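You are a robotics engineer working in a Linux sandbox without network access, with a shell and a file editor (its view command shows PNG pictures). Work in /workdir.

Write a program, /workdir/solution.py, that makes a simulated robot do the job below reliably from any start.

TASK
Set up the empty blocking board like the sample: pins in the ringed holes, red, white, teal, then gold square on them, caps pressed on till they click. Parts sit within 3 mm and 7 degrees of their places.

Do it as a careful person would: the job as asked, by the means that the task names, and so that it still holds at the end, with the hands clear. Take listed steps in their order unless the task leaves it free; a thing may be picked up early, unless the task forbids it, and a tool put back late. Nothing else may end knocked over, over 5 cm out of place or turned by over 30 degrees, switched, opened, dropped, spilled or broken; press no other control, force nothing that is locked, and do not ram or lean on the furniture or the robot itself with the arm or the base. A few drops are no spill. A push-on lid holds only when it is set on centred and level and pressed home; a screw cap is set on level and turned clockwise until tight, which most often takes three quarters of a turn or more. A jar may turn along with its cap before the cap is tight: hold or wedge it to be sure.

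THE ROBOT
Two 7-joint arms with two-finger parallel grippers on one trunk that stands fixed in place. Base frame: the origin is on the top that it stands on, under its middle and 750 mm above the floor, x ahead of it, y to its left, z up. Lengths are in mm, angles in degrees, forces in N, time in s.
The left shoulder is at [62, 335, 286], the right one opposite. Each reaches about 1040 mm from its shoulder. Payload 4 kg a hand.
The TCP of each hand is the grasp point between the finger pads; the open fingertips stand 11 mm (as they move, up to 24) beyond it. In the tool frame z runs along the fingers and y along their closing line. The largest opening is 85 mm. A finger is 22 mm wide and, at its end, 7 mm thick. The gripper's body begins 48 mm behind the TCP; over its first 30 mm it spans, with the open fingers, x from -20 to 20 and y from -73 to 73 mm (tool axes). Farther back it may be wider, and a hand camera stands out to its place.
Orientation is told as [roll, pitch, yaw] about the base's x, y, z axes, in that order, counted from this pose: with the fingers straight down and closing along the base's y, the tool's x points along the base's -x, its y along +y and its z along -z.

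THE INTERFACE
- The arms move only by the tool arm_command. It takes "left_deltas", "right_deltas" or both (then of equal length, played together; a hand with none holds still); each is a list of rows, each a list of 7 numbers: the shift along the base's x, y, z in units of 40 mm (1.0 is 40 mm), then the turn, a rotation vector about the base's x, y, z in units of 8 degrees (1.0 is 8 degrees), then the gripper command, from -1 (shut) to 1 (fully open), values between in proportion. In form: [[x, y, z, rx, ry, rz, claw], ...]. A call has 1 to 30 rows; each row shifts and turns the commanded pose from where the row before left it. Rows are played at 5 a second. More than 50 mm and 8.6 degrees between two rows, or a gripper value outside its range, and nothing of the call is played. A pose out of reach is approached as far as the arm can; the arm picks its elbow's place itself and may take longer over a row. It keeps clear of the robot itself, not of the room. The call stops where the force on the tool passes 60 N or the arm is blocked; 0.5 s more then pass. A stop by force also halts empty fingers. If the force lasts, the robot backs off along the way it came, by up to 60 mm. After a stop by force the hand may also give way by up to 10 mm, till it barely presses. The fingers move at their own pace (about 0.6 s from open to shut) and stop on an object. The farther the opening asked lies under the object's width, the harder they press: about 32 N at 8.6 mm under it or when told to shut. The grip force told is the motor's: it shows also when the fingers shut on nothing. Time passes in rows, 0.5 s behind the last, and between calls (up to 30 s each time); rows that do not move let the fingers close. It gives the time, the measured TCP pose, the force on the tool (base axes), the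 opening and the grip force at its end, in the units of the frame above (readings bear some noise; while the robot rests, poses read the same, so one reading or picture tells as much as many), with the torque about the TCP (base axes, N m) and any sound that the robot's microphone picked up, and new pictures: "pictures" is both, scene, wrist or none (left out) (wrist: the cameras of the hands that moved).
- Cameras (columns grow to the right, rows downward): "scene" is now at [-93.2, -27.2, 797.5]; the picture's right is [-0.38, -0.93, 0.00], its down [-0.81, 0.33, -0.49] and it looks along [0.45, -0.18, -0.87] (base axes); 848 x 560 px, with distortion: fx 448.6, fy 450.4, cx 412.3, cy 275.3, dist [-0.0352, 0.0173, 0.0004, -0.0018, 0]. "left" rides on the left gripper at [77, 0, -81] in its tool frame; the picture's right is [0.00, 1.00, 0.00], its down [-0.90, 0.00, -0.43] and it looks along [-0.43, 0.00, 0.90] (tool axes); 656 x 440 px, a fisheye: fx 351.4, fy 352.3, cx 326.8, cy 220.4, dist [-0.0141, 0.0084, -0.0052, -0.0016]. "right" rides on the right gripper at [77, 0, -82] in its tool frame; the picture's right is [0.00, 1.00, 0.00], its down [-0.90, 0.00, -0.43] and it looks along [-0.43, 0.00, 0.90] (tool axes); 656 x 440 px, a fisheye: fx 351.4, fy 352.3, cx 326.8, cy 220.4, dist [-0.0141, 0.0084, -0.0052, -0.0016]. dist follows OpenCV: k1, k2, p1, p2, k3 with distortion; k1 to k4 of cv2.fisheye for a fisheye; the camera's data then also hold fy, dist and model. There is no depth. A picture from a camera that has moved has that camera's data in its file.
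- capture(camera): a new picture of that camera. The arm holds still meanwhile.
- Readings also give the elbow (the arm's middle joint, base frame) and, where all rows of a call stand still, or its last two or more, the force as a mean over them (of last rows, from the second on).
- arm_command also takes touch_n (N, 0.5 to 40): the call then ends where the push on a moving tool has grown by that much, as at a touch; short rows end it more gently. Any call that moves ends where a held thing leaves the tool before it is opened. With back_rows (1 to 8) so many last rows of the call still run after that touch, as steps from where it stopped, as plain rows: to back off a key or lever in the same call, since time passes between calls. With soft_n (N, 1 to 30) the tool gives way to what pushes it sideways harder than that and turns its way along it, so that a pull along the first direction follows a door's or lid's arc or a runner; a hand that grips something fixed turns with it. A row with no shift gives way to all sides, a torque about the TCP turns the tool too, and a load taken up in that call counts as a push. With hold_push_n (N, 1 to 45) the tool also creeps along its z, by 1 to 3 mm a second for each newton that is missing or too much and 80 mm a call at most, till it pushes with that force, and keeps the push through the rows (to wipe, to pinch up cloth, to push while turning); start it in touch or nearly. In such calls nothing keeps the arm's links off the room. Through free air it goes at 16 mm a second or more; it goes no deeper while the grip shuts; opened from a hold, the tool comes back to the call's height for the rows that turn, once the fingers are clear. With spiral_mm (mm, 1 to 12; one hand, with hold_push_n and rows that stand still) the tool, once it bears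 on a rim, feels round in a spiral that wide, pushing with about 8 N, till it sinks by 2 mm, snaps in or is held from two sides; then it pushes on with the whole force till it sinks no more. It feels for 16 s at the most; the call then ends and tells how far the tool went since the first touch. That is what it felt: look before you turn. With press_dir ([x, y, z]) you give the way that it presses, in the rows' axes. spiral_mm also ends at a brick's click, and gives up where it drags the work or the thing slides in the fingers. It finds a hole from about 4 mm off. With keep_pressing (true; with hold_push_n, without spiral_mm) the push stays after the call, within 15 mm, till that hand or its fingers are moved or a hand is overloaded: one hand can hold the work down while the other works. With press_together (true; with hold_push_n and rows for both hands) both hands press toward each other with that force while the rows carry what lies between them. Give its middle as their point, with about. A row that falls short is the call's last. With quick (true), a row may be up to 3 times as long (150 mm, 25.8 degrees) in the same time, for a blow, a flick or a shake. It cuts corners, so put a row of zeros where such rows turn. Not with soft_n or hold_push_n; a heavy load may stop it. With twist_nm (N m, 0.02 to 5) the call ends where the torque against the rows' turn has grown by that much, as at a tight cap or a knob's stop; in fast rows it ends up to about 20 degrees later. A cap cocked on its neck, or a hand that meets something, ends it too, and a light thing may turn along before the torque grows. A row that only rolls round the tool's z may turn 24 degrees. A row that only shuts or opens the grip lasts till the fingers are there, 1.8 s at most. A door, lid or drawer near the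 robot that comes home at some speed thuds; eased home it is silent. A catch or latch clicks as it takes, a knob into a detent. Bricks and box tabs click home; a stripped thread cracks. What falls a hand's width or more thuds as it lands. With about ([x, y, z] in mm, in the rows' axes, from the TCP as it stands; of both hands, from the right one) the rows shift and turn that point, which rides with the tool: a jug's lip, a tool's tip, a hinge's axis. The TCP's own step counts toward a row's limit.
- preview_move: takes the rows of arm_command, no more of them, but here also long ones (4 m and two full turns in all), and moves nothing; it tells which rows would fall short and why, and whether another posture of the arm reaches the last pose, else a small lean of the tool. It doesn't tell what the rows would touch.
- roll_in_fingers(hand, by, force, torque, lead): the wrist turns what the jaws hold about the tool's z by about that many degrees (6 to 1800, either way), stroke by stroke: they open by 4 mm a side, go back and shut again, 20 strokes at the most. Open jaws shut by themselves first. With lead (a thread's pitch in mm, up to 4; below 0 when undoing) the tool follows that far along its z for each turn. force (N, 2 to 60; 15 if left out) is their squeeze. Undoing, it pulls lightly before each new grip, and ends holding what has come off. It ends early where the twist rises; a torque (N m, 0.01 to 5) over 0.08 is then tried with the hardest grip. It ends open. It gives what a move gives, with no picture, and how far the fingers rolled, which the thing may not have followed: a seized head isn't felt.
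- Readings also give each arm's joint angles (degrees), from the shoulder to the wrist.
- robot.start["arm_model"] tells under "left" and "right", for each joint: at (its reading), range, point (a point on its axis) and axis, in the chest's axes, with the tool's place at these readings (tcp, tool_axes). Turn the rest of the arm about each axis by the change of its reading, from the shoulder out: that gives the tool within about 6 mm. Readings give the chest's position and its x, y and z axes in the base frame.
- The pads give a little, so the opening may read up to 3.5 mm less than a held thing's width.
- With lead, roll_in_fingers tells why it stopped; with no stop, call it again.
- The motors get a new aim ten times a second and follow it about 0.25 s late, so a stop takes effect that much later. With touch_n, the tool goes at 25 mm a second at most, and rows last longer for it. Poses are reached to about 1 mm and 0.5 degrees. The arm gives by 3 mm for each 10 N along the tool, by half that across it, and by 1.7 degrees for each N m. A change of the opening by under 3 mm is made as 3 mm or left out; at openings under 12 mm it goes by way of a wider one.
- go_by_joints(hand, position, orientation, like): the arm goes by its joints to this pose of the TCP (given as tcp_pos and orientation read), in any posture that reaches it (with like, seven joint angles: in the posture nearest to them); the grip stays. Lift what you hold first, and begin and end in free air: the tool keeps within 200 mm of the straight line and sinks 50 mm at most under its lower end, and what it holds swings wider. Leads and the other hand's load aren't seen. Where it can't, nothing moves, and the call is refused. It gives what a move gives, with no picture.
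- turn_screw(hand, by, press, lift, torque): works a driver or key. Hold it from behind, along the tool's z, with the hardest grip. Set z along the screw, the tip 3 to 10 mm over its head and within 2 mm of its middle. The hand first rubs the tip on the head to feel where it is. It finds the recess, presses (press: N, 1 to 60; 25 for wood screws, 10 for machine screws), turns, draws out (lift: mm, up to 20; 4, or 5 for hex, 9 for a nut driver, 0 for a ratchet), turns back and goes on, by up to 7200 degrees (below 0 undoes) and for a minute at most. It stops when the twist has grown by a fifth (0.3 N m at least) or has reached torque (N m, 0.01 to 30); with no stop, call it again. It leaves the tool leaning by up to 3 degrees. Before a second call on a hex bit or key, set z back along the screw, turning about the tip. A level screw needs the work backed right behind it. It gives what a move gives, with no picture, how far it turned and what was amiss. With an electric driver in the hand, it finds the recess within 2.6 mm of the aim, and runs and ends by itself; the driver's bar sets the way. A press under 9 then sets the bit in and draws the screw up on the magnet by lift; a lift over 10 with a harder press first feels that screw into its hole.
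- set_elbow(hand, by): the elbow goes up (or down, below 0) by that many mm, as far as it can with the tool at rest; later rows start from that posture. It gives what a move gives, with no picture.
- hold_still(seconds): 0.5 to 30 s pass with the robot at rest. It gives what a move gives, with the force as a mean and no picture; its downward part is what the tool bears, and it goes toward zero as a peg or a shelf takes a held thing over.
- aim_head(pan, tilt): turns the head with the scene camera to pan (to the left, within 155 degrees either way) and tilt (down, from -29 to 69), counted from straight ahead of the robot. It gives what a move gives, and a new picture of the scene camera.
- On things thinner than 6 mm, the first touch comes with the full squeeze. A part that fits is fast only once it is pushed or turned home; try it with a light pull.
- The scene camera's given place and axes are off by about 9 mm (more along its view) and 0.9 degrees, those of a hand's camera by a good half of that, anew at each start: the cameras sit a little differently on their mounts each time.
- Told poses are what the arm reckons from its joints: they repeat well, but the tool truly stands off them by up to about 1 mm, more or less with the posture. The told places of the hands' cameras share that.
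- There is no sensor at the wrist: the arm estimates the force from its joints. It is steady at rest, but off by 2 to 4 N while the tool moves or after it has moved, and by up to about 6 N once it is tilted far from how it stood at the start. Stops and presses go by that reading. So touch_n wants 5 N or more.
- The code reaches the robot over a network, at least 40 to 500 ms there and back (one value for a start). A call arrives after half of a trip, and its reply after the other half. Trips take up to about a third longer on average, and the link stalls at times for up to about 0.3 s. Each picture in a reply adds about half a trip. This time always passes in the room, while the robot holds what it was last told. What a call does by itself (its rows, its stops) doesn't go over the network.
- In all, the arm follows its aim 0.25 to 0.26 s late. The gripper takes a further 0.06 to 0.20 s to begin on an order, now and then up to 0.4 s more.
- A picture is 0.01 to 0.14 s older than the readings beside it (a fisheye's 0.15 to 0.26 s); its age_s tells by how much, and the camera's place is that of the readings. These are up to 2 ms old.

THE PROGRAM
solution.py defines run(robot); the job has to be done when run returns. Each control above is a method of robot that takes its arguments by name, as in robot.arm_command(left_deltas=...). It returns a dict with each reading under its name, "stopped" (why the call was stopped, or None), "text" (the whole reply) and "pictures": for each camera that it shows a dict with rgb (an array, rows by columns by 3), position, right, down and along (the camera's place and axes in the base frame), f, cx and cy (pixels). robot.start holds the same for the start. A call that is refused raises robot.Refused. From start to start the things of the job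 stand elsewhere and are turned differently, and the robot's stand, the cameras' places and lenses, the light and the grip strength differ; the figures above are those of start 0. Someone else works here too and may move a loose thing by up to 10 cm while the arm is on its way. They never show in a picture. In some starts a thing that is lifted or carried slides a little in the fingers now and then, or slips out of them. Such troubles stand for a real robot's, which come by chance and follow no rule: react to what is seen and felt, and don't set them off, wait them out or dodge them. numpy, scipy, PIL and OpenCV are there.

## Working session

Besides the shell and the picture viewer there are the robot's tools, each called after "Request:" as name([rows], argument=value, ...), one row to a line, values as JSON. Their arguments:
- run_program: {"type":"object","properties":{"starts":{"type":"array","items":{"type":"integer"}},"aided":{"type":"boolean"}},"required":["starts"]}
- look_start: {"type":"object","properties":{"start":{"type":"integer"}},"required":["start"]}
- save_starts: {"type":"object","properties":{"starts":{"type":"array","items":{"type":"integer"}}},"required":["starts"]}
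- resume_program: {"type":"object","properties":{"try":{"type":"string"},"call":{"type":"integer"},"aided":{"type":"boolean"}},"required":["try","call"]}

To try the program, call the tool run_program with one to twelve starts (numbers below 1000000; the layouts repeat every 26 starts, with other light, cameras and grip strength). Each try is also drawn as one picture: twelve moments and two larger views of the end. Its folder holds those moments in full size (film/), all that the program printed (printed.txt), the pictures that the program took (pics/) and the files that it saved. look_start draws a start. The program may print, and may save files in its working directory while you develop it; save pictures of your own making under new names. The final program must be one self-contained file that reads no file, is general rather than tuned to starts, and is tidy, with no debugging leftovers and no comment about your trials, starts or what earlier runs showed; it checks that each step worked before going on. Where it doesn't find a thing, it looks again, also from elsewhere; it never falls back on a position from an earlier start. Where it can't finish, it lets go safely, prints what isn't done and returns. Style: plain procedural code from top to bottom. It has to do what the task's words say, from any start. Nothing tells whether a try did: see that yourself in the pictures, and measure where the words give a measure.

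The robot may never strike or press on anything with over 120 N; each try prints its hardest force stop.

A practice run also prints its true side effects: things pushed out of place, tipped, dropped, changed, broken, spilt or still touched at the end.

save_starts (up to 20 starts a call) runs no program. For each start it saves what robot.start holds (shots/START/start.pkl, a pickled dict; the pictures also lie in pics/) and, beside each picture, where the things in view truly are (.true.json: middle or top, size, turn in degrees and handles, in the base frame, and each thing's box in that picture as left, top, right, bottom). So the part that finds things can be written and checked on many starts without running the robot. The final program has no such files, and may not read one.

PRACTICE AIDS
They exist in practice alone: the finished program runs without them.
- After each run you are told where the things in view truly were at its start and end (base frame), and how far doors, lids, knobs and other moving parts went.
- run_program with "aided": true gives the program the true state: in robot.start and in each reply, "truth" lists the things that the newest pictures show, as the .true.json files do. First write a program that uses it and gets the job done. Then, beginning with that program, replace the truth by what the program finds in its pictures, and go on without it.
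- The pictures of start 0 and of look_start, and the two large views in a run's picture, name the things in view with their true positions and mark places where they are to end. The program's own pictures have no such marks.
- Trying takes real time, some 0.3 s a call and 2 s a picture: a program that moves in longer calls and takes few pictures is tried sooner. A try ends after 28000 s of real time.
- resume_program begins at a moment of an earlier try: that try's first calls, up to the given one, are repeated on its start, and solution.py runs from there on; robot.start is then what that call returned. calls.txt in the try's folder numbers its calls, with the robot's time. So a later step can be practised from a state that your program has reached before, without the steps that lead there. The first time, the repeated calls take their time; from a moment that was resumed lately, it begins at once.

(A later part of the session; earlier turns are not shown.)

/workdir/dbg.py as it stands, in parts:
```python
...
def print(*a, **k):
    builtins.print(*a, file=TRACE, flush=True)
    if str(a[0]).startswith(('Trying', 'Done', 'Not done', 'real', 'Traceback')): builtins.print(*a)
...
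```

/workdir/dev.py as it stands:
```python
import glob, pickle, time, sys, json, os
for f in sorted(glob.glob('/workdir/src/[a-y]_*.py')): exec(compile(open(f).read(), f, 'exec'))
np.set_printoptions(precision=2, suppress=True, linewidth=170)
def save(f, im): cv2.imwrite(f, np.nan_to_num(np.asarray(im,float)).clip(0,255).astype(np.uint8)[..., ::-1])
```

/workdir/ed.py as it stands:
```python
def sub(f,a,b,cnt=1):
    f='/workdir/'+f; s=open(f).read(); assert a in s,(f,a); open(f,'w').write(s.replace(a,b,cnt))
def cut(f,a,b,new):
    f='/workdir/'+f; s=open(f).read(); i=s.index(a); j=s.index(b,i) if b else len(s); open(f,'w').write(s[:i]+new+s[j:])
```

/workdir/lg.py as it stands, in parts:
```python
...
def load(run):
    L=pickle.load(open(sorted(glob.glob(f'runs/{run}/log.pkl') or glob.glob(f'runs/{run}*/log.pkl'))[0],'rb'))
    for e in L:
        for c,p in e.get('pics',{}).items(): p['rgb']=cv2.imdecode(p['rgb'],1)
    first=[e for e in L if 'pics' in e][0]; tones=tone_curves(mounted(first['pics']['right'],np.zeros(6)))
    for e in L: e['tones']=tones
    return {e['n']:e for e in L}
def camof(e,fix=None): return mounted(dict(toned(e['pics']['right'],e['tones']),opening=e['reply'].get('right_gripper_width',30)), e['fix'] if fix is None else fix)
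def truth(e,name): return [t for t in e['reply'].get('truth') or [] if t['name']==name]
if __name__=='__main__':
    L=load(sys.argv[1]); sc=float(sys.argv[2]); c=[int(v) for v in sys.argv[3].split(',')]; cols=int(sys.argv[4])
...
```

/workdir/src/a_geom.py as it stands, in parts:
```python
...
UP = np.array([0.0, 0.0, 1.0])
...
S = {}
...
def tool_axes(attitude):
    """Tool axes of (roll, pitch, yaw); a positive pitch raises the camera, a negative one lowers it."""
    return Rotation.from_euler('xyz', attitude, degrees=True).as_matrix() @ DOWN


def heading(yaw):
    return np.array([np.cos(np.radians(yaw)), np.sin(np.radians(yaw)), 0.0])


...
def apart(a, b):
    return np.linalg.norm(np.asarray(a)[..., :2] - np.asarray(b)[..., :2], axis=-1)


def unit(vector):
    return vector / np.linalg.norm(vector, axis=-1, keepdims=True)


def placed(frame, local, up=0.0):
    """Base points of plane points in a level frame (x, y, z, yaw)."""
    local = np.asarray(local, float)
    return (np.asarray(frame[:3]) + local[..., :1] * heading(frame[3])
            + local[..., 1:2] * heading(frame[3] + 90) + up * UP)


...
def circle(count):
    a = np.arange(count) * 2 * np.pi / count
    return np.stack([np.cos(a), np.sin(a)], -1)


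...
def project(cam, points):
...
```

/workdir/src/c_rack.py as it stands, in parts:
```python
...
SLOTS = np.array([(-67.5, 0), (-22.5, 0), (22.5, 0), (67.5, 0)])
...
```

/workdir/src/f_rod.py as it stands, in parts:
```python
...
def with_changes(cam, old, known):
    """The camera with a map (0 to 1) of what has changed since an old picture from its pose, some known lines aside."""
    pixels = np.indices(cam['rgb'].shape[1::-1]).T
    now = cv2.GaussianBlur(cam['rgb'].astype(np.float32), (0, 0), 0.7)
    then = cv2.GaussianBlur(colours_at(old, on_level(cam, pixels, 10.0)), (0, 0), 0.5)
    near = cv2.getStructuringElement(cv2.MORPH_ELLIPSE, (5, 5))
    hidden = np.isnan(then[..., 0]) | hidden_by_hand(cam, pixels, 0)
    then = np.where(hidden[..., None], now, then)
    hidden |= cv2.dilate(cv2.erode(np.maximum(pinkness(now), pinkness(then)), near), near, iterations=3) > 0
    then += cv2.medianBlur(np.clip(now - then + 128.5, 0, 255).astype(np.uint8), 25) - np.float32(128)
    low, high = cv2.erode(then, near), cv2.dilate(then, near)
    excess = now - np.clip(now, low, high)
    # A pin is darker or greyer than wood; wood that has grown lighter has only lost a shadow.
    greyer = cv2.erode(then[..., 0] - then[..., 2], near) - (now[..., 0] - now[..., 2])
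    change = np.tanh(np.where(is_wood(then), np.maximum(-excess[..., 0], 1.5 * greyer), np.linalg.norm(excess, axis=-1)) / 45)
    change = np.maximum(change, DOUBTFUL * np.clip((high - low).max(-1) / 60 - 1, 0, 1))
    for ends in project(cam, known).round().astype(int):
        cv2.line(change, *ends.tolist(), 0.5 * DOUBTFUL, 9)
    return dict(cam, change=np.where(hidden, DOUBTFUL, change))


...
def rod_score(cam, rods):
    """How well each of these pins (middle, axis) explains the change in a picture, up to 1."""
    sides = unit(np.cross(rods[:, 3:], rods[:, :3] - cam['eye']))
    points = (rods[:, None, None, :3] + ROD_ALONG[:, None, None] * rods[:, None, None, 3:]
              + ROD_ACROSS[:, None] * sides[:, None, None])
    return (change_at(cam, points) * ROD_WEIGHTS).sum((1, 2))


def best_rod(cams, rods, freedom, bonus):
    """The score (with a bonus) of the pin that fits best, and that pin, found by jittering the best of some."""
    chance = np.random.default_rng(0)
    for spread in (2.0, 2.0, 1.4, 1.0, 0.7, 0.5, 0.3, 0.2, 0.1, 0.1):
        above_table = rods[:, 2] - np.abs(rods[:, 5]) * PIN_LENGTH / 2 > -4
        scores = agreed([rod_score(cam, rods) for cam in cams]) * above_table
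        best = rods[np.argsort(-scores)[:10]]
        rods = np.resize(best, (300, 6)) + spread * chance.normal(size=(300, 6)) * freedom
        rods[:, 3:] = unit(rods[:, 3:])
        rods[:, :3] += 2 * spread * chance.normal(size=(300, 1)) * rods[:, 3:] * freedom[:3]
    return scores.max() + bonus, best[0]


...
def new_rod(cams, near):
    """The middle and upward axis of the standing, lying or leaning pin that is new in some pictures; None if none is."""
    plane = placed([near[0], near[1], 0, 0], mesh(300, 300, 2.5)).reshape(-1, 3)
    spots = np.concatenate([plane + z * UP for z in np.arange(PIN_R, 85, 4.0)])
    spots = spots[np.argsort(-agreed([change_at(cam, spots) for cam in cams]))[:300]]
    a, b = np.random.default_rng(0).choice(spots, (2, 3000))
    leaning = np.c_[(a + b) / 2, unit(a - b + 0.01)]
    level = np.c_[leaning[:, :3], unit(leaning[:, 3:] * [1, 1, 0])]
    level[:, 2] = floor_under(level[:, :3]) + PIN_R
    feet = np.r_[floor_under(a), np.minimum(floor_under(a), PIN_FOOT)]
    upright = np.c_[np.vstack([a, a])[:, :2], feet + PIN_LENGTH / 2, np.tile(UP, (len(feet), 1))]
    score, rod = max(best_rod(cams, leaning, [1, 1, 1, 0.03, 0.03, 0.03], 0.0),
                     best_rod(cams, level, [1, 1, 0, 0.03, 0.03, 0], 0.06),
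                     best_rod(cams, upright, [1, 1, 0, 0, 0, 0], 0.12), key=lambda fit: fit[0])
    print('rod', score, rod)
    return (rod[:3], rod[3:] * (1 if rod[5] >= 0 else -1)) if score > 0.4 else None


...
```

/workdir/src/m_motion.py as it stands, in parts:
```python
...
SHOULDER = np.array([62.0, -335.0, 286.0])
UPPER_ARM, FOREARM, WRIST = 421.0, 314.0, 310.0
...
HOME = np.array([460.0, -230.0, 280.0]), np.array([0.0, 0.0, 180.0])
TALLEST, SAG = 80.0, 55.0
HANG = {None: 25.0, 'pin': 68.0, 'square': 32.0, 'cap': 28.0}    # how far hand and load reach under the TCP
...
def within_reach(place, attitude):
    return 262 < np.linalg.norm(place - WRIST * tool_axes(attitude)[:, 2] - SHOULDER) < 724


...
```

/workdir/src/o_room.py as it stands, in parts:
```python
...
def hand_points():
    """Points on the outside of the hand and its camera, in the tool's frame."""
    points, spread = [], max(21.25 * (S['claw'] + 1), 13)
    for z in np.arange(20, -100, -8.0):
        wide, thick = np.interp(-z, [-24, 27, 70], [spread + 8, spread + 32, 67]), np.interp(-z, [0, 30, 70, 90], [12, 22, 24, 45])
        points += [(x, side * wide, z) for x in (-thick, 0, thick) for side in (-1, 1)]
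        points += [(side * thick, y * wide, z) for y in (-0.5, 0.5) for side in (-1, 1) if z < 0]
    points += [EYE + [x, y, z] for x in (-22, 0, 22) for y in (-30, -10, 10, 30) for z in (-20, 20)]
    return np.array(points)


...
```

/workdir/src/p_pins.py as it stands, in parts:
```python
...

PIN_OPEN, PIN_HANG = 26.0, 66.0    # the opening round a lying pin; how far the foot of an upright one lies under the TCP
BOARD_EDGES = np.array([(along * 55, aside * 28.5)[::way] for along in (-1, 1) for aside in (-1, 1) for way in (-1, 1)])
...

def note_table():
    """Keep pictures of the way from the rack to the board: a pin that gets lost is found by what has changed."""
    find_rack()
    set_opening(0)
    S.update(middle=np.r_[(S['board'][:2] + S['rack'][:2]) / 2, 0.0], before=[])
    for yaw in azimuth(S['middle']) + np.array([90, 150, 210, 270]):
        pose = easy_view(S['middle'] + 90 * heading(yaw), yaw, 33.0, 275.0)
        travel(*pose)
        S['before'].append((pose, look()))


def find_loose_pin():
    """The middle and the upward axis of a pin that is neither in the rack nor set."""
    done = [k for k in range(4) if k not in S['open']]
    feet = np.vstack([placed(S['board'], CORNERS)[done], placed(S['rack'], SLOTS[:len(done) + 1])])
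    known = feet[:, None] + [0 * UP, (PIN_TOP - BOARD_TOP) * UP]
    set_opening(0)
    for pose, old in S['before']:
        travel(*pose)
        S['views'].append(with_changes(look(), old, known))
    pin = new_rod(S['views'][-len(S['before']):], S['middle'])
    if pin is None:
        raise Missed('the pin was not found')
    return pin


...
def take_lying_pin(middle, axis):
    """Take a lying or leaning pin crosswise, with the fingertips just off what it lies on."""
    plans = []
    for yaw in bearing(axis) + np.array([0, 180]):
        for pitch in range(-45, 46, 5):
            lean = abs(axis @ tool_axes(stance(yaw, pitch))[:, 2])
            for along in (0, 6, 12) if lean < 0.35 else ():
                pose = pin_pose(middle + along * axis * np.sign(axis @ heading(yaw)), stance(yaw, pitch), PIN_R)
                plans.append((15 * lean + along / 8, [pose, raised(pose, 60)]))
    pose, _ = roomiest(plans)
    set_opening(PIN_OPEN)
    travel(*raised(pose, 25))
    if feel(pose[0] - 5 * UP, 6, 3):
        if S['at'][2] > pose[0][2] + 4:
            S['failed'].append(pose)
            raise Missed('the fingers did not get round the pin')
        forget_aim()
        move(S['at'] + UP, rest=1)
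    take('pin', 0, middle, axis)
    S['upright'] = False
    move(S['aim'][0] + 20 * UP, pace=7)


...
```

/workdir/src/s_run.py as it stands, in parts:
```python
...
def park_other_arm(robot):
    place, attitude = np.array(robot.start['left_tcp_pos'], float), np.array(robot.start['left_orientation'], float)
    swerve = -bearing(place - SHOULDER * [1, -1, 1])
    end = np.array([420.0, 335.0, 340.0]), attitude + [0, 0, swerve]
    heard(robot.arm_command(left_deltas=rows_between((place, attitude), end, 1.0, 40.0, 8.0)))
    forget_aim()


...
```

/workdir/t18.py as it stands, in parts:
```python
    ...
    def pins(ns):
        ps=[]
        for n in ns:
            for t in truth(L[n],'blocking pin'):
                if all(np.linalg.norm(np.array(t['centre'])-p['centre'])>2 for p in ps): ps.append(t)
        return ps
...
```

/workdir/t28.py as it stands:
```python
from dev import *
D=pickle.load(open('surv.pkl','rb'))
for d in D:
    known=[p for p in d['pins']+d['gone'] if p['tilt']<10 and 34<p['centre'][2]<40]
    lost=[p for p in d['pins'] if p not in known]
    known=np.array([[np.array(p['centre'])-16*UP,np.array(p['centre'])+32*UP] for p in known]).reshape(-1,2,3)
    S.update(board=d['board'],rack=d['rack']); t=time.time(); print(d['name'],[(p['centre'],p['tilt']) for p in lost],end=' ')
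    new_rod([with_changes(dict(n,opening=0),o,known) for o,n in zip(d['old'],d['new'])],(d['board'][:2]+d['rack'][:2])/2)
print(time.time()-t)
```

```bash
cd /workdir; for s in 531 514 523; do echo == $s; grep -n -B2 "did not get round" runs/030_start$s/trace.txt | grep "^[0-9]*-" | awk 'NR%2==0' | cut -c1-140;  grep "^rod" runs/030_start$s/trace.txt; done; cat > t31.py <<'E'
from lg import *
ims=[]
for s,idx in (('531',0),('514',0),('523',0)):
    L=load('030_start'+s)
    tr=open(f'runs/030_start{s}/trace.txt').read().split('\n')
    i=[k for k,l in enumerate(tr) if 'did not get round' in l][idx]
    n=[int(l.split()[0][1:]) for l in tr[:i] if 'capture' in l][-3]
    rod=np.array([l for l in tr[:i] if l.startswith('rod')][-1].split('[')[1].strip(']').split(),float)
    c=camof(L[n]); p=project(c,rod[:3]).astype(int)
    im=c['rgb'].copy()
    for e in project(c,rod[:3]+np.array([[-36],[36]])*rod[3:]).round().astype(int): cv2.circle(im,tuple(e.tolist()),1,(0,255,0),-1)
    im=np.pad(im,((70,70),(70,70),(0,0)))
    ims.append(cv2.resize(im[p[1]:p[1]+140,p[0]:p[0]+140],None,fx=3,fy=3))
save('/tmp/a.png',np.hstack(ims))
E
python t31.py
```

```text
== 531
124-  #146 take_lying_pin/feel/push t 232.2 [366.0, -261.8, 45.3] [0.0, 0.1, -129.8] F [-0.4, 0.7, 3.1] w 26.1 0.1 J [21, 30, 11, 131, -16, 
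147-  #173 take_lying_pin/feel/push t 284.3 [373.3, -251.9, 45.4] [-0.1, 0.0, -130.2] F [0.4, 0.1, 1.3] w 26.1 0.0 J [22, 30, 12, 129, -16, 
--
172-  #202 take_lying_pin/feel/push t 337.6 [366.4, -260.7, 46.9] [0.2, -9.9, -130.5] F [-0.1, 0.6, 3.4] w 26.1 0.1 J [30, 33, 16, 123, -6, 
195-  #229 take_lying_pin/feel/push t 388.0 [365.0, -263.6, 45.3] [0.0, 10.2, -129.7] F [-2.9, 0.8, 1.8] w 26.1 0.1 J [-1, 29, -8, 138, -32,
--
221-  #258 take_lying_pin/feel/push t 454.1 [372.7, -252.4, 45.7] [-0.2, 0.1, 49.7] F [-1.6, -2.7, 2.7] w 26.1 0.1 J [42, 34, 38, 130, -44, 
244-  #285 take_lying_pin/feel/push t 500.2 [375.0, -251.0, 47.0] [-0.2, -9.7, -130.6] F [-0.9, 0.1, 2.7] w 26.1 0.0 J [30, 34, 16, 121, -7,
rod 0.7449886526302125 [ 373.08 -252.3     3.     -0.64   -0.77    0.  ]
rod 0.7358206131043603 [ 373.42 -251.91    3.      0.64    0.77    0.  ]
rod 0.7399654364073158 [ 373.03 -252.33    3.     -0.65   -0.76    0.  ]
rod 0.737877976584385 [ 372.89 -252.6     3.     -0.64   -0.77    0.  ]
rod 0.7572709877956907 [ 373.12 -251.96    3.     -0.65   -0.76    0.  ]
rod 0.7558882330577061 [ 373.39 -252.      3.      0.65    0.76    0.  ]
== 514
211-  #241 take_lying_pin/feel/push t 372.9 [355.3, -17.4, 38.0] [-0.1, 15.3, -173.7] F [1.4, -0.5, 0.5] w 25.9 0.0 J [62, 36, 10, 121, 23, 
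233-  #267 take_lying_pin/feel/push t 423.5 [356.7, -17.5, 39.5] [0.4, 5.0, -173.0] F [1.1, -2.0, 1.3] w 25.9 0.0 J [51, 37, 2, 113, 5, 26, 
--
257-  #295 take_lying_pin/feel/push t 474.0 [371.8, -16.6, 56.7] [-0.2, -14.8, -174.0] F [1.1, -0.7, 2.9] w 25.9 0.1 J [38, 44, -1, 93, -9, 
279-  #321 take_lying_pin/feel/push t 523.8 [369.3, -15.8, 50.3] [-1.0, 0.0, -173.5] F [1.8, -2.6, 2.4] w 25.9 0.0 J [45, 38, 0, 107, -2, 34
rod 1.0047774397720266 [429.18 -84.67   3.    -0.99  -0.13   0.  ]
rod 0.9277416185799647 [370.27 -16.24   3.    -0.99  -0.11   0.  ]
rod 0.8954863013776797 [369.32 -16.48   3.     0.99   0.12   0.  ]
rod 0.9299512252858266 [369.61 -16.49   3.    -0.99  -0.11   0.  ]
rod 0.927313852243157 [369.75 -16.51   3.     0.99   0.12   0.  ]
rod 0.9283581835154862 [369.77 -16.15   3.     0.99   0.11   0.  ]
== 523
147-  #175 take_lying_pin/feel/push t 293.3 [302.2, -166.4, 39.4] [0.2, 0.1, -154.5] F [-0.5, 0.9, 1.5] w 26.0 0.1 J [34, 30, 0, 135, 1, 16,
169-  #201 take_lying_pin/feel/push t 342.1 [313.2, -161.1, 45.7] [0.1, -0.1, -154.6] F [-0.9, -0.7, 0.1] w 26.0 0.0 J [33, 29, 0, 132, 1, 1
rod 0.5584343620898508 [ 328.02 -161.52   32.      0.      0.      1.  ]
rod 0.5961537340967136 [ 312.5  -161.83    3.     -0.9    -0.43    0.  ]
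rod 0.5962448876562956 [ 313.32 -161.27    3.      0.9     0.43    0.  ]
rod 0.5936886922615565 [ 312.7  -161.71    3.      0.9     0.44    0.  ]
```

View /tmp/a.png

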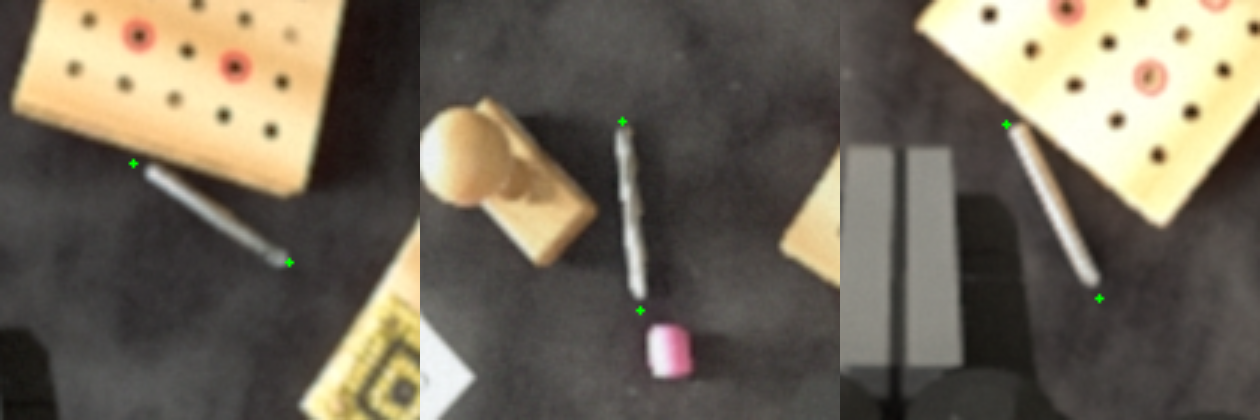

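View /workdir/runs/030_start526/film.png

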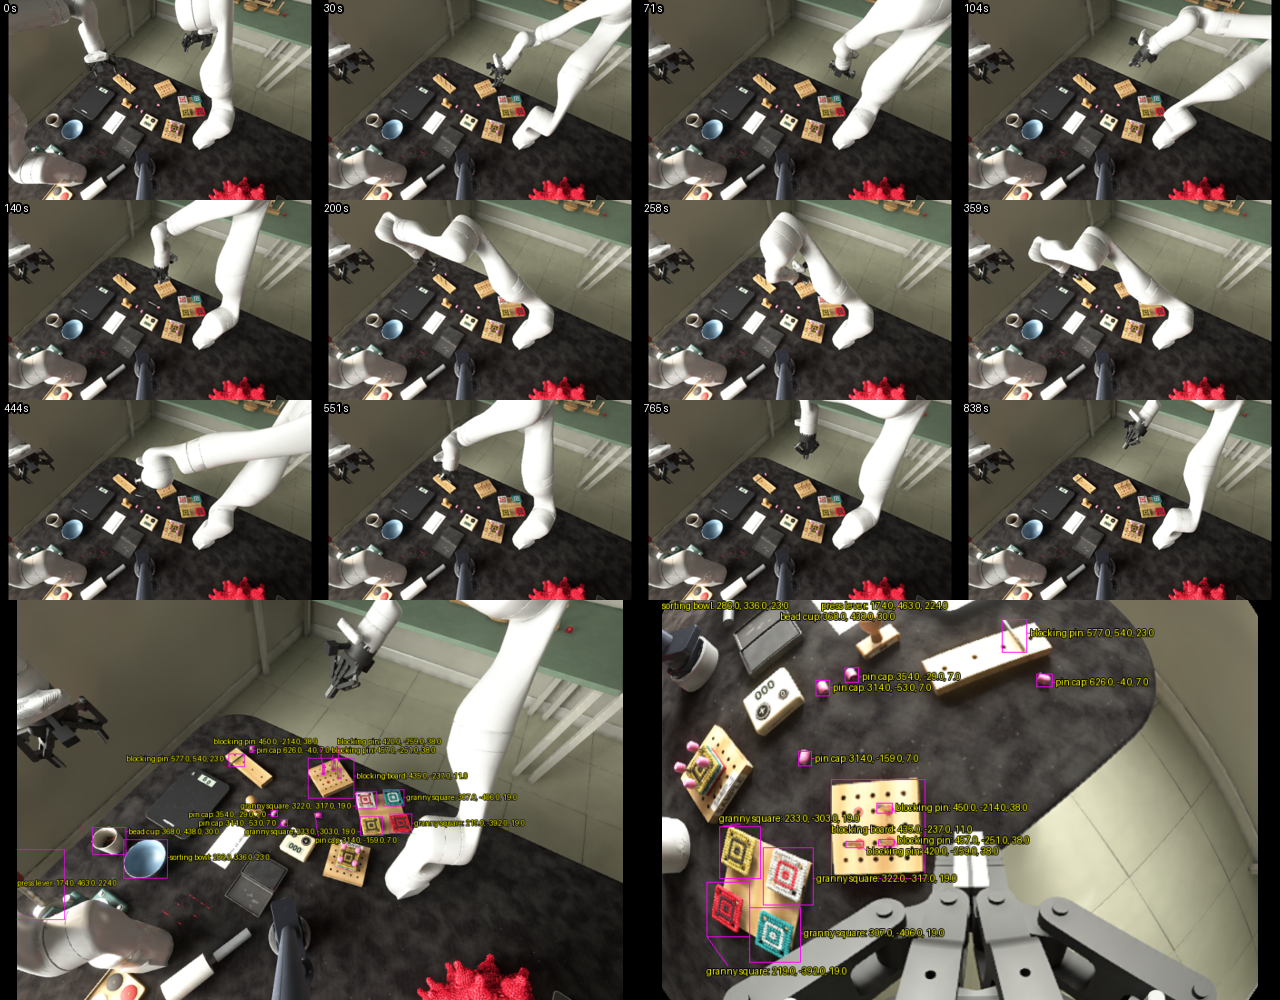

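```bash
cd /workdir; cat > t30.py <<'E'
from lg import *
def case(run,nth):
    L=load(run)
    caps=[n for n,e in L.items() if 'pics' in e and 'note_table' in e['who'] and 'look_at' not in e['who']]
    news=[n for n,e in L.items() if 'pics' in e and 'find_loose_pin' in e['who']][4*nth:4*nth+4]
    st=L[news[-1]]['state']; S.update(board=st['board'],rack=st['rack'])
    old=[dict(camof(L[k]),opening=0) for k in caps[-4:]]
    new=[dict(camof(L[k]),opening=0) for k in news]
    pins={tuple(t['centre']):t for k in news for t in L[k]['reply']['truth'] if t['name']=='blocking pin'}.values()
    done=[p for p in pins if p.get('tilt',0)<10 and abs(p['centre'][2]-38)<1.5]
    lost=[(p['centre'],p['tilt']) for p in pins if p.get('tilt',0)>=10 or abs(p['centre'][2]-37)>2.5]
    feet=np.vstack([np.reshape([p['centre'] for p in done],(-1,3))-16*UP, placed(S['rack'],SLOTS[:len(done)+1])])
    known=feet[:,None]+[0*UP,48*UP]
    cams=[with_changes(n,o,known) for n,o in zip(new,old)]
    print(run,nth,lost,end=' ')
    r=new_rod(cams,(S['board'][:2]+S['rack'][:2])/2)
    return old,cams,lost
if __name__=='__main__':
  rows=[]
  for run,nth in (('030_start526',4),('030_start523',0)):
    old,cams,lost=case(run,nth); row=[]
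    for c in cams:
        p=project(c,np.array(lost[0][0])).astype(int)
        cr=lambda im: cv2.resize(np.pad(im,((40,40),(40,40),(0,0)))[p[1]:p[1]+80,p[0]:p[0]+80],None,fx=3,fy=3)
        row.append(np.vstack([cr(c['rgb']),cr(np.repeat((255*c['change'].clip(0,1))[...,None],3,-1).astype(np.uint8))]))
    rows.append(np.hstack(row))
  save('/tmp/a.png',np.vstack(rows))
E
python t30.py
```

```text
030_start526 4 [([577.0, 54.0, 23.0], 90)] rod 0.6591197442452561 [562.49  70.16  30.63  -0.24  -0.6    0.76]
030_start523 0 [([328.0, -164.0, 32.0], 0)] rod 0.5584244288842013 [ 327.99 -161.5    32.      0.      0.      1.  ]
```

View /tmp/a.png

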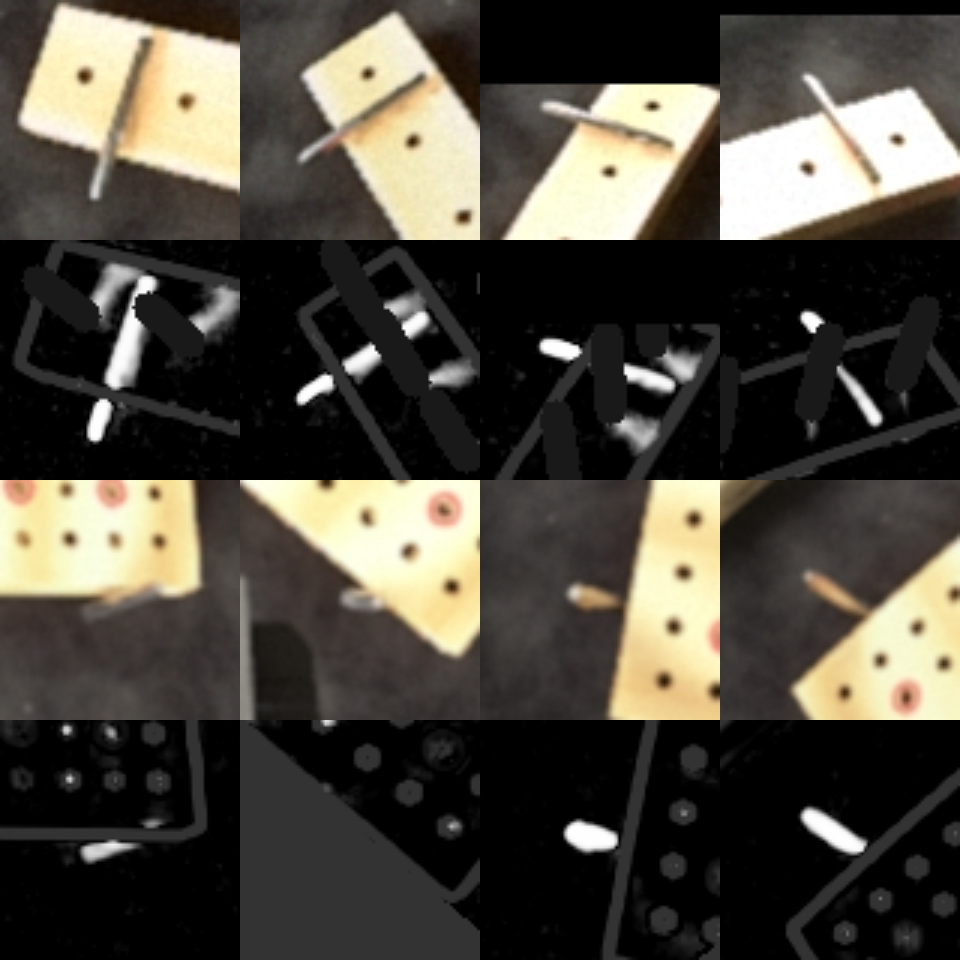

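```bash
cd /workdir; cat > p1.py <<'E'
from ed import *
sub('src/f_rod.py','''    greyer = cv2.erode(then[..., 0] - then[..., 2], near) - (now[..., 0] - now[..., 2])
''','''    greyer = (cv2.erode(then[..., 0] - then[..., 2], near) - now[..., 0] + now[..., 2]) * (now < then)[..., 0]
''')
sub('src/f_rod.py','''    a, b = np.random.default_rng(0).choice(spots, (2, 3000))
''','''    chance = np.random.default_rng(0)
    a, b = chance.choice(spots, (2, 3000))
''')
sub('src/f_rod.py','''    level[:, 2] = floor_under''','''    level[:, :3] += chance.uniform(-25, 25, (len(level), 1)) * level[:, 3:]
    level[:, 2] = floor_under''')
sub('src/p_pins.py','''            for along in (0, 6, 12) if lean < 0.35 else ():''','''            for along in (0, 6, 12, 18, 23) if lean < 0.6 else ():''')
sub('src/p_pins.py','''PIN_OPEN, PIN_HANG = 26.0, 66.0 ''','''PIN_OPEN, PIN_HANG = 21.0, 66.0 ''')
sub('src/o_room.py','''max(21.25 * (S['claw'] + 1), 13)''','''max(21.25 * (S['claw'] + 1), 11)''')
sub('src/m_motion.py','''    return 262 < np.linalg.norm(place - WRIST * tool_axes(attitude)[:, 2] - SHOULDER) < 724
''','''    wrist = place - WRIST * tool_axes(attitude)[:, 2]
    return 262 < np.linalg.norm(wrist - SHOULDER) < 724 and apart(wrist, PARKED) > 180
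''')
sub('src/m_motion.py','''TALLEST, SAG =''','''PARKED = np.array([420.0, 335.0, 340.0])    # the other hand
TALLEST, SAG =''')
sub('src/s_run.py','''    end = np.array([420.0, 335.0, 340.0]), attitude + [0, 0, swerve]
''','''    end = PARKED, attitude + [0, 0, swerve]
''')
E
python p1.py; cat > t32.py <<'E'
from t30 import *
for run in sorted(glob.glob('runs/029_*')+glob.glob('runs/030_*')):
    k=sum(l.startswith('rod') for l in open(run+'/trace.txt'))
    rods=[l for l in open(run+'/trace.txt') if l.startswith('rod')]
    last=None
    for nth in range(k):
        p=np.array(rods[nth].split('[')[1].strip(']\n').split(),float)[:3]
        if last is not None and np.linalg.norm(p-last)<7: continue
        last=p
        case(run[5:],nth)
E
timeout 570 python t32.py | sed -E 's/([0-9]\.[0-9]{2})[0-9]+/\1/g; s/ +/ /g'
```

```text
029_start230 0 [([439.0, -123.0, 3.0], 90)] rod 0.98 [ 439.76 -120.97 3. 0.78 0.62 0. ]
029_start230 2 [([497.0, -92.0, 23.0], 90)] rod 0.51 [496.76 -93.15 23. 0.74 0.67 0. ]
029_start512 0 [([342.0, -230.0, 3.0], 90)] rod 0.87 [ 343.12 -226.68 3. -0.44 -0.9 0. ]
029_start512 1 [([495.0, -84.0, 3.0], 90)] rod 0.98 [496.74 -81.09 3. -0.65 -0.76 0. ]
029_start513 0 [([428.0, -232.0, 25.0], 90)] rod 0.67 [ 430.08 -230.53 25. 0.96 0.3 0. ]
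029_start514 0 [([425.0, -85.0, 3.0], 90)] rod 1.00 [424.77 -84.14 3. 1. 0.08 0. ]
029_start514 1 [([476.0, -110.0, 23.0], 90)] rod 0.74 [ 475.97 -109.73 23. -0.55 0.83 0. ]
029_start521 0 [([374.0, -70.0, 3.0], 90)] rod 1.00 [371.91 -67.26 3. -0.8 0.59 0. ]
029_start521 1 [([452.0, -85.0, 15.0], 66)] rod 0.81 [451.65 -83.58 17.5 0.81 0.4 -0.43]
029_start523 0 [([320.0, -153.0, 16.0], 65)] rod 0.58 [ 322.26 -152.89 20.62 0.69 -0.59 0.43]
029_start523 1 [([341.0, -166.0, 25.0], 90)] rod 0.72 [ 341.97 -169.03 20.4 -0.73 -0.68 -0.08]
029_start524 0 [([339.0, -147.0, 3.0], 90)] rod 0.57 [ 338.18 -146.09 3. 0.87 0.5 0. ]
029_start526 0 [([352.0, -147.0, 3.0], 90)] rod 0.55 [ 354.72 -144.03 3. 0.5 0.87 0. ]
029_start526 1 [([560.0, -116.0, 3.0], 90)] rod 1.00 [ 560.92 -115.43 3. -0.92 -0.4 0. ]
029_start527 0 [([352.0, -183.0, 54.0], 0)] rod 0.85 [ 348.9 -180.56 54. 0. 0. 1. ]
029_start527 1 [([471.0, -53.0, 23.0], 90)] rod 0.61 [470.05 -55.36 23. 0.56 0.83 0. ]
029_start532 0 [([276.0, -145.0, 3.0], 90)] rod 0.60 [ 273.44 -144.91 3. -0.98 0.21 0. ]
029_start532 1 [([462.0, -80.0, 32.0], 4)] rod 0.58 [461.47 -78.98 32. 0. 0. 1. ]
030_start230 0 [([441.0, -123.0, 3.0], 90)] rod 0.99 [ 441.67 -120.63 3. -0.77 -0.64 0. ]
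030_start230 1 [([542.0, 52.0, 3.0], 90)] rod 0.91 [541.08 53.07 3. -0.86 -0.51 0. ]
030_start230 2 [([542.0, -23.0, 23.0], 90)] rod 0.75 [540.63 -21.62 23. -0.7 0.72 0. ]
030_start230 3 [([626.0, 46.0, 15.0], 115)] rod 0.54 [629.44 50.54 14.03 0.58 0.65 -0.49]
030_start514 0 [([430.0, -86.0, 3.0], 90)] rod 1.00 [429.2 -84.69 3. 0.99 0.13 0. ]
030_start514 1 [([370.0, -16.0, 3.0], 90)] rod 0.92 [370.24 -16.24 3. 0.99 0.11 0. ]
030_start523 0 [([328.0, -164.0, 32.0], 0)] rod 0.55 [ 327.99 -161.5 32. 0. 0. 1. ]
030_start523 1 [([314.0, -163.0, 3.0], 90)] rod 0.59 [ 312.48 -161.8 3. 0.9 0.43 0. ]
030_start524 0 [([319.0, -144.0, 3.0], 90)] rod 0.62 [ 320.37 -141.87 3. -0.99 -0.13 0. ]
030_start526 0 [([349.0, -132.0, 3.0], 90)] rod 0.58 [ 351.71 -129.26 3. 0.7 0.72 0. ]
030_start526 1 [([494.0, -88.0, 3.0], 90)] rod 0.97 [495.85 -85.75 3. -0.51 -0.86 0. ]
030_start526 2 [([428.0, -63.0, 3.0], 90)] rod 0.98 [429.01 -61.58 3. 0.51 0.86 0. ]
030_start526 4 [([577.0, 54.0, 23.0], 90)] rod 0.65 [562.53 70.17 30.64 -0.24 -0.6 0.76]
030_start527 0 [([352.0, -183.0, 54.0], 0)] rod 0.83 [ 349.8 -180.62 54. 0. 0. 1. ]
030_start527 1 [([479.0, -54.0, 23.0], 90)] rod 0.69 [480.41 -51.79 23. 0.42 0.91 0. ]
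030_start531 0 [([372.0, -254.0, 3.0], 90)] rod 0.74 [ 373.11 -252.32 3. -0.64 -0.77 0. ]
030_start535 0 [([341.0, -116.0, 32.0], 0)] rod 0.59 [ 340.47 -113.87 32. 0. 0. 1. ]
030_start535 1 [([422.0, -40.0, 3.0], 90)] rod 0.95 [419.28 -36.63 3. 0.96 -0.28 0. ]
```

```bash
cd /workdir; cat > t33.py <<'E'
from t30 import *
old,cams,lost=case('030_start526',4)
t=np.array([[577,54,23,*heading(122.5)]]); f=np.array([[562.53,70.17,30.64,-0.24,-0.6,0.76]])
print([rod_score(c,t) for c in cams],[rod_score(c,f) for c in cams])
print(best_rod(cams,np.repeat(t,20,0),[1,1,0,.03,.03,0],0))
print([c['eye'] for c in cams], S['board'], S['rack'])
row=[]
for c in cams:
    p=project(c,t[0,:3]).astype(int)
    im=cv2.resize(np.pad(np.repeat((255*c['change'].clip(0,1))[...,None],3,-1).astype(np.uint8),((40,40),(40,40),(0,0)))[p[1]:p[1]+80,p[0]:p[0]+80],None,fx=4,fy=4)
    for r,col in ((t,(0,255,0)),(f,(255,0,0))):
        e=((project(c,r[0,:3]+np.array([[-32],[32]])*r[0,3:])-p+40.5)*4).astype(int); cv2.line(im,*e.tolist(),col,1)
    row.append(im)
save('/tmp/a.png',np.hstack(row))
E
python t33.py
```

```text
030_start526 4 [([577.0, 54.0, 23.0], 90)] rod 0.658906256575652 [562.53  70.17  30.64  -0.24  -0.6    0.76]
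[array([0.66]), array([0.55]), array([0.62]), array([0.42])] [array([0.49]), array([0.78]), array([0.69]), array([0.72])]
(np.float64(0.575361389137387), array([576.79,  54.77,  23.  ,  -0.5 ,   0.87,   0.  ]))
[array([412.05,   9.71, 391.81]), array([346.49, -99.41, 391.22]), array([ 410.91, -230.99,  391.64]), array([ 536.7 , -243.52,  392.04])] [ 436.04 -237.59   21.91  -78.33] [546.66  17.97  20.    32.7 ]
```

View /tmp/a.png

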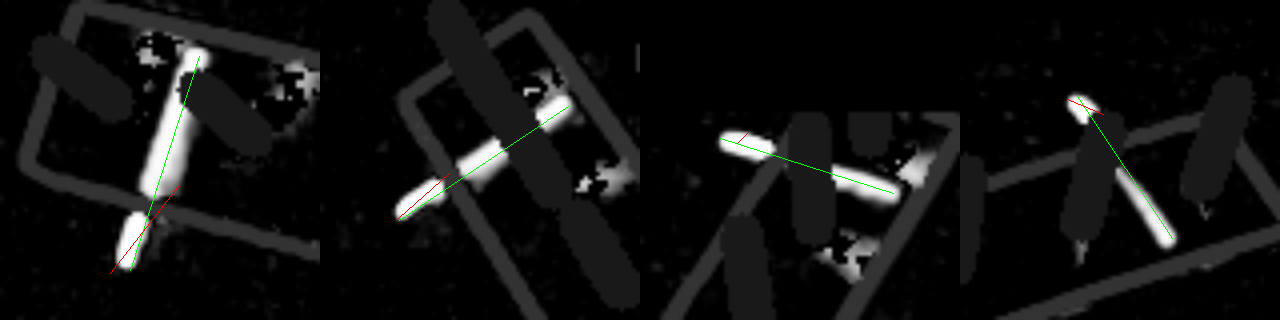

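```bash
cd /workdir; cat > p1.py <<'E'
from ed import *
sub('src/f_rod.py','''        best = rods[np.argsort(-scores)[:10]]
''','''        if freedom[2]:    # a pin that may point any way must not hide end-on behind a small patch
            sight = unit(rods[:, :3] - np.mean([cam['eye'] for cam in cams], axis=0))
            scores *= np.linalg.norm(np.cross(rods[:, 3:], sight), axis=-1) ** 0.5
        best = rods[np.argsort(-scores)[:10]]
''')
E
python p1.py; (timeout 570 python t32.py | sed -E 's/([0-9]\.[0-9]{2})[0-9]+/\1/g; s/ +/ /g' | grep -v ", 3.0\], 90)\] rod .* 3\. .* 0\. \]") & (python t28.py | sed -E 's/([0-9]\.[0-9]{2})[0-9]+/\1/g; s/ +/ /g' | grep -v ", 3.0\], 90)\] rod .* 3\. .* 0\. \]" > /tmp/after.txt); wait; cat /tmp/after.txt
```

```text
029_start230 2 [([497.0, -92.0, 23.0], 90)] rod 0.51 [496.76 -93.15 23. 0.74 0.67 0. ]
029_start513 0 [([428.0, -232.0, 25.0], 90)] rod 0.67 [ 430.08 -230.53 25. 0.96 0.3 0. ]
029_start514 1 [([476.0, -110.0, 23.0], 90)] rod 0.74 [ 475.97 -109.73 23. -0.55 0.83 0. ]
029_start521 1 [([452.0, -85.0, 15.0], 66)] rod 0.75 [451.6 -83.6 17.1 -0.82 -0.41 0.4 ]
029_start523 0 [([320.0, -153.0, 16.0], 65)] rod 0.54 [ 322.02 -153.55 18. 0.71 -0.64 0.31]
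029_start523 1 [([341.0, -166.0, 25.0], 90)] rod 0.71 [ 342.06 -168.97 19.98 0.73 0.68 0.05]
029_start527 0 [([352.0, -183.0, 54.0], 0)] rod 0.85 [ 348.9 -180.56 54. 0. 0. 1. ]
029_start527 1 [([471.0, -53.0, 23.0], 90)] rod 0.61 [470.05 -55.36 23. 0.56 0.83 0. ]
029_start532 1 [([462.0, -80.0, 32.0], 4)] rod 0.58 [461.47 -78.98 32. 0. 0. 1. ]
030_start230 2 [([542.0, -23.0, 23.0], 90)] rod 0.75 [540.63 -21.62 23. -0.7 0.72 0. ]
030_start230 3 [([626.0, 46.0, 15.0], 115)] rod 0.36 [632.63 42.91 3. -0.4 -0.91 0. ]
030_start523 0 [([328.0, -164.0, 32.0], 0)] rod 0.55 [ 327.99 -161.5 32. 0. 0. 1. ]
030_start526 4 [([577.0, 54.0, 23.0], 90)] rod 0.63 [576.78 54.82 23. 0.5 -0.87 0. ]
030_start527 0 [([352.0, -183.0, 54.0], 0)] rod 0.83 [ 349.8 -180.62 54. 0. 0. 1. ]
030_start527 1 [([479.0, -54.0, 23.0], 90)] rod 0.69 [480.41 -51.79 23. 0.42 0.91 0. ]
030_start535 0 [([341.0, -116.0, 32.0], 0)] rod 0.59 [ 340.47 -113.87 32. 0. 0. 1. ]
230:72 [] rod 0.29 [ 249.11 -321.17 32. 0. 0. 1. ]
513:147 [([383.0, -242.0, 54.0], 0)] rod 0.60 [ 380.19 -238.74 54. 0. 0. 1. ]
527:123 [([351.0, -183.0, 54.0], 0)] rod 0.85 [ 348.72 -180.17 54. 0. 0. 1. ]
529:95 [] rod 0.24 [ 264.67 -374.33 32. 0. 0. 1. ]
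530:148 [([432.0, -114.0, 7.0], 98)] rod 0.80 [ 431.19 -113.82 9.79 0.72 0.67 0.18]
531:97 [([459.0, -142.0, 14.0], 113)] rod 0.88 [ 458.51 -143.82 10.57 0.66 0.68 0.32]
531:148 [([342.0, -170.0, 6.0], 96)] rod 0.49 [ 346.38 -181.13 32. 0. 0. 1. ]
532:96 [([350.0, -132.0, 25.0], 90)] rod 0.80 [ 352.09 -132.74 25. -0.89 -0.46 0. ]
532:147 [([316.0, -142.0, 54.0], 0)] rod 0.51 [ 314.28 -142.95 54. 0. 0. 1. ]
533:72 [] rod 0.25 [ 290.48 -359.75 32. 0. 0. 1. ]
533:147 [] rod 0.27 [ 292.15 -360.05 32. 0. 0. 1. ]
534:71 [([364.0, -94.0, 25.0], 90)] rod 0.88 [363.67 -96.71 25. 0.76 0.64 0. ]
534:95 [] rod 0.23 [ 193.66 -141.86 32. 0. 0. 1. ]
534:145 [] rod 0.37 [ 411.95 -155.33 38. 0. 0. 1. ]
536:168 [([475.0, -127.0, 6.0], 84)] rod 0.87 [ 475.53 -126.35 3. -0.79 -0.61 0. ]
7.68
```

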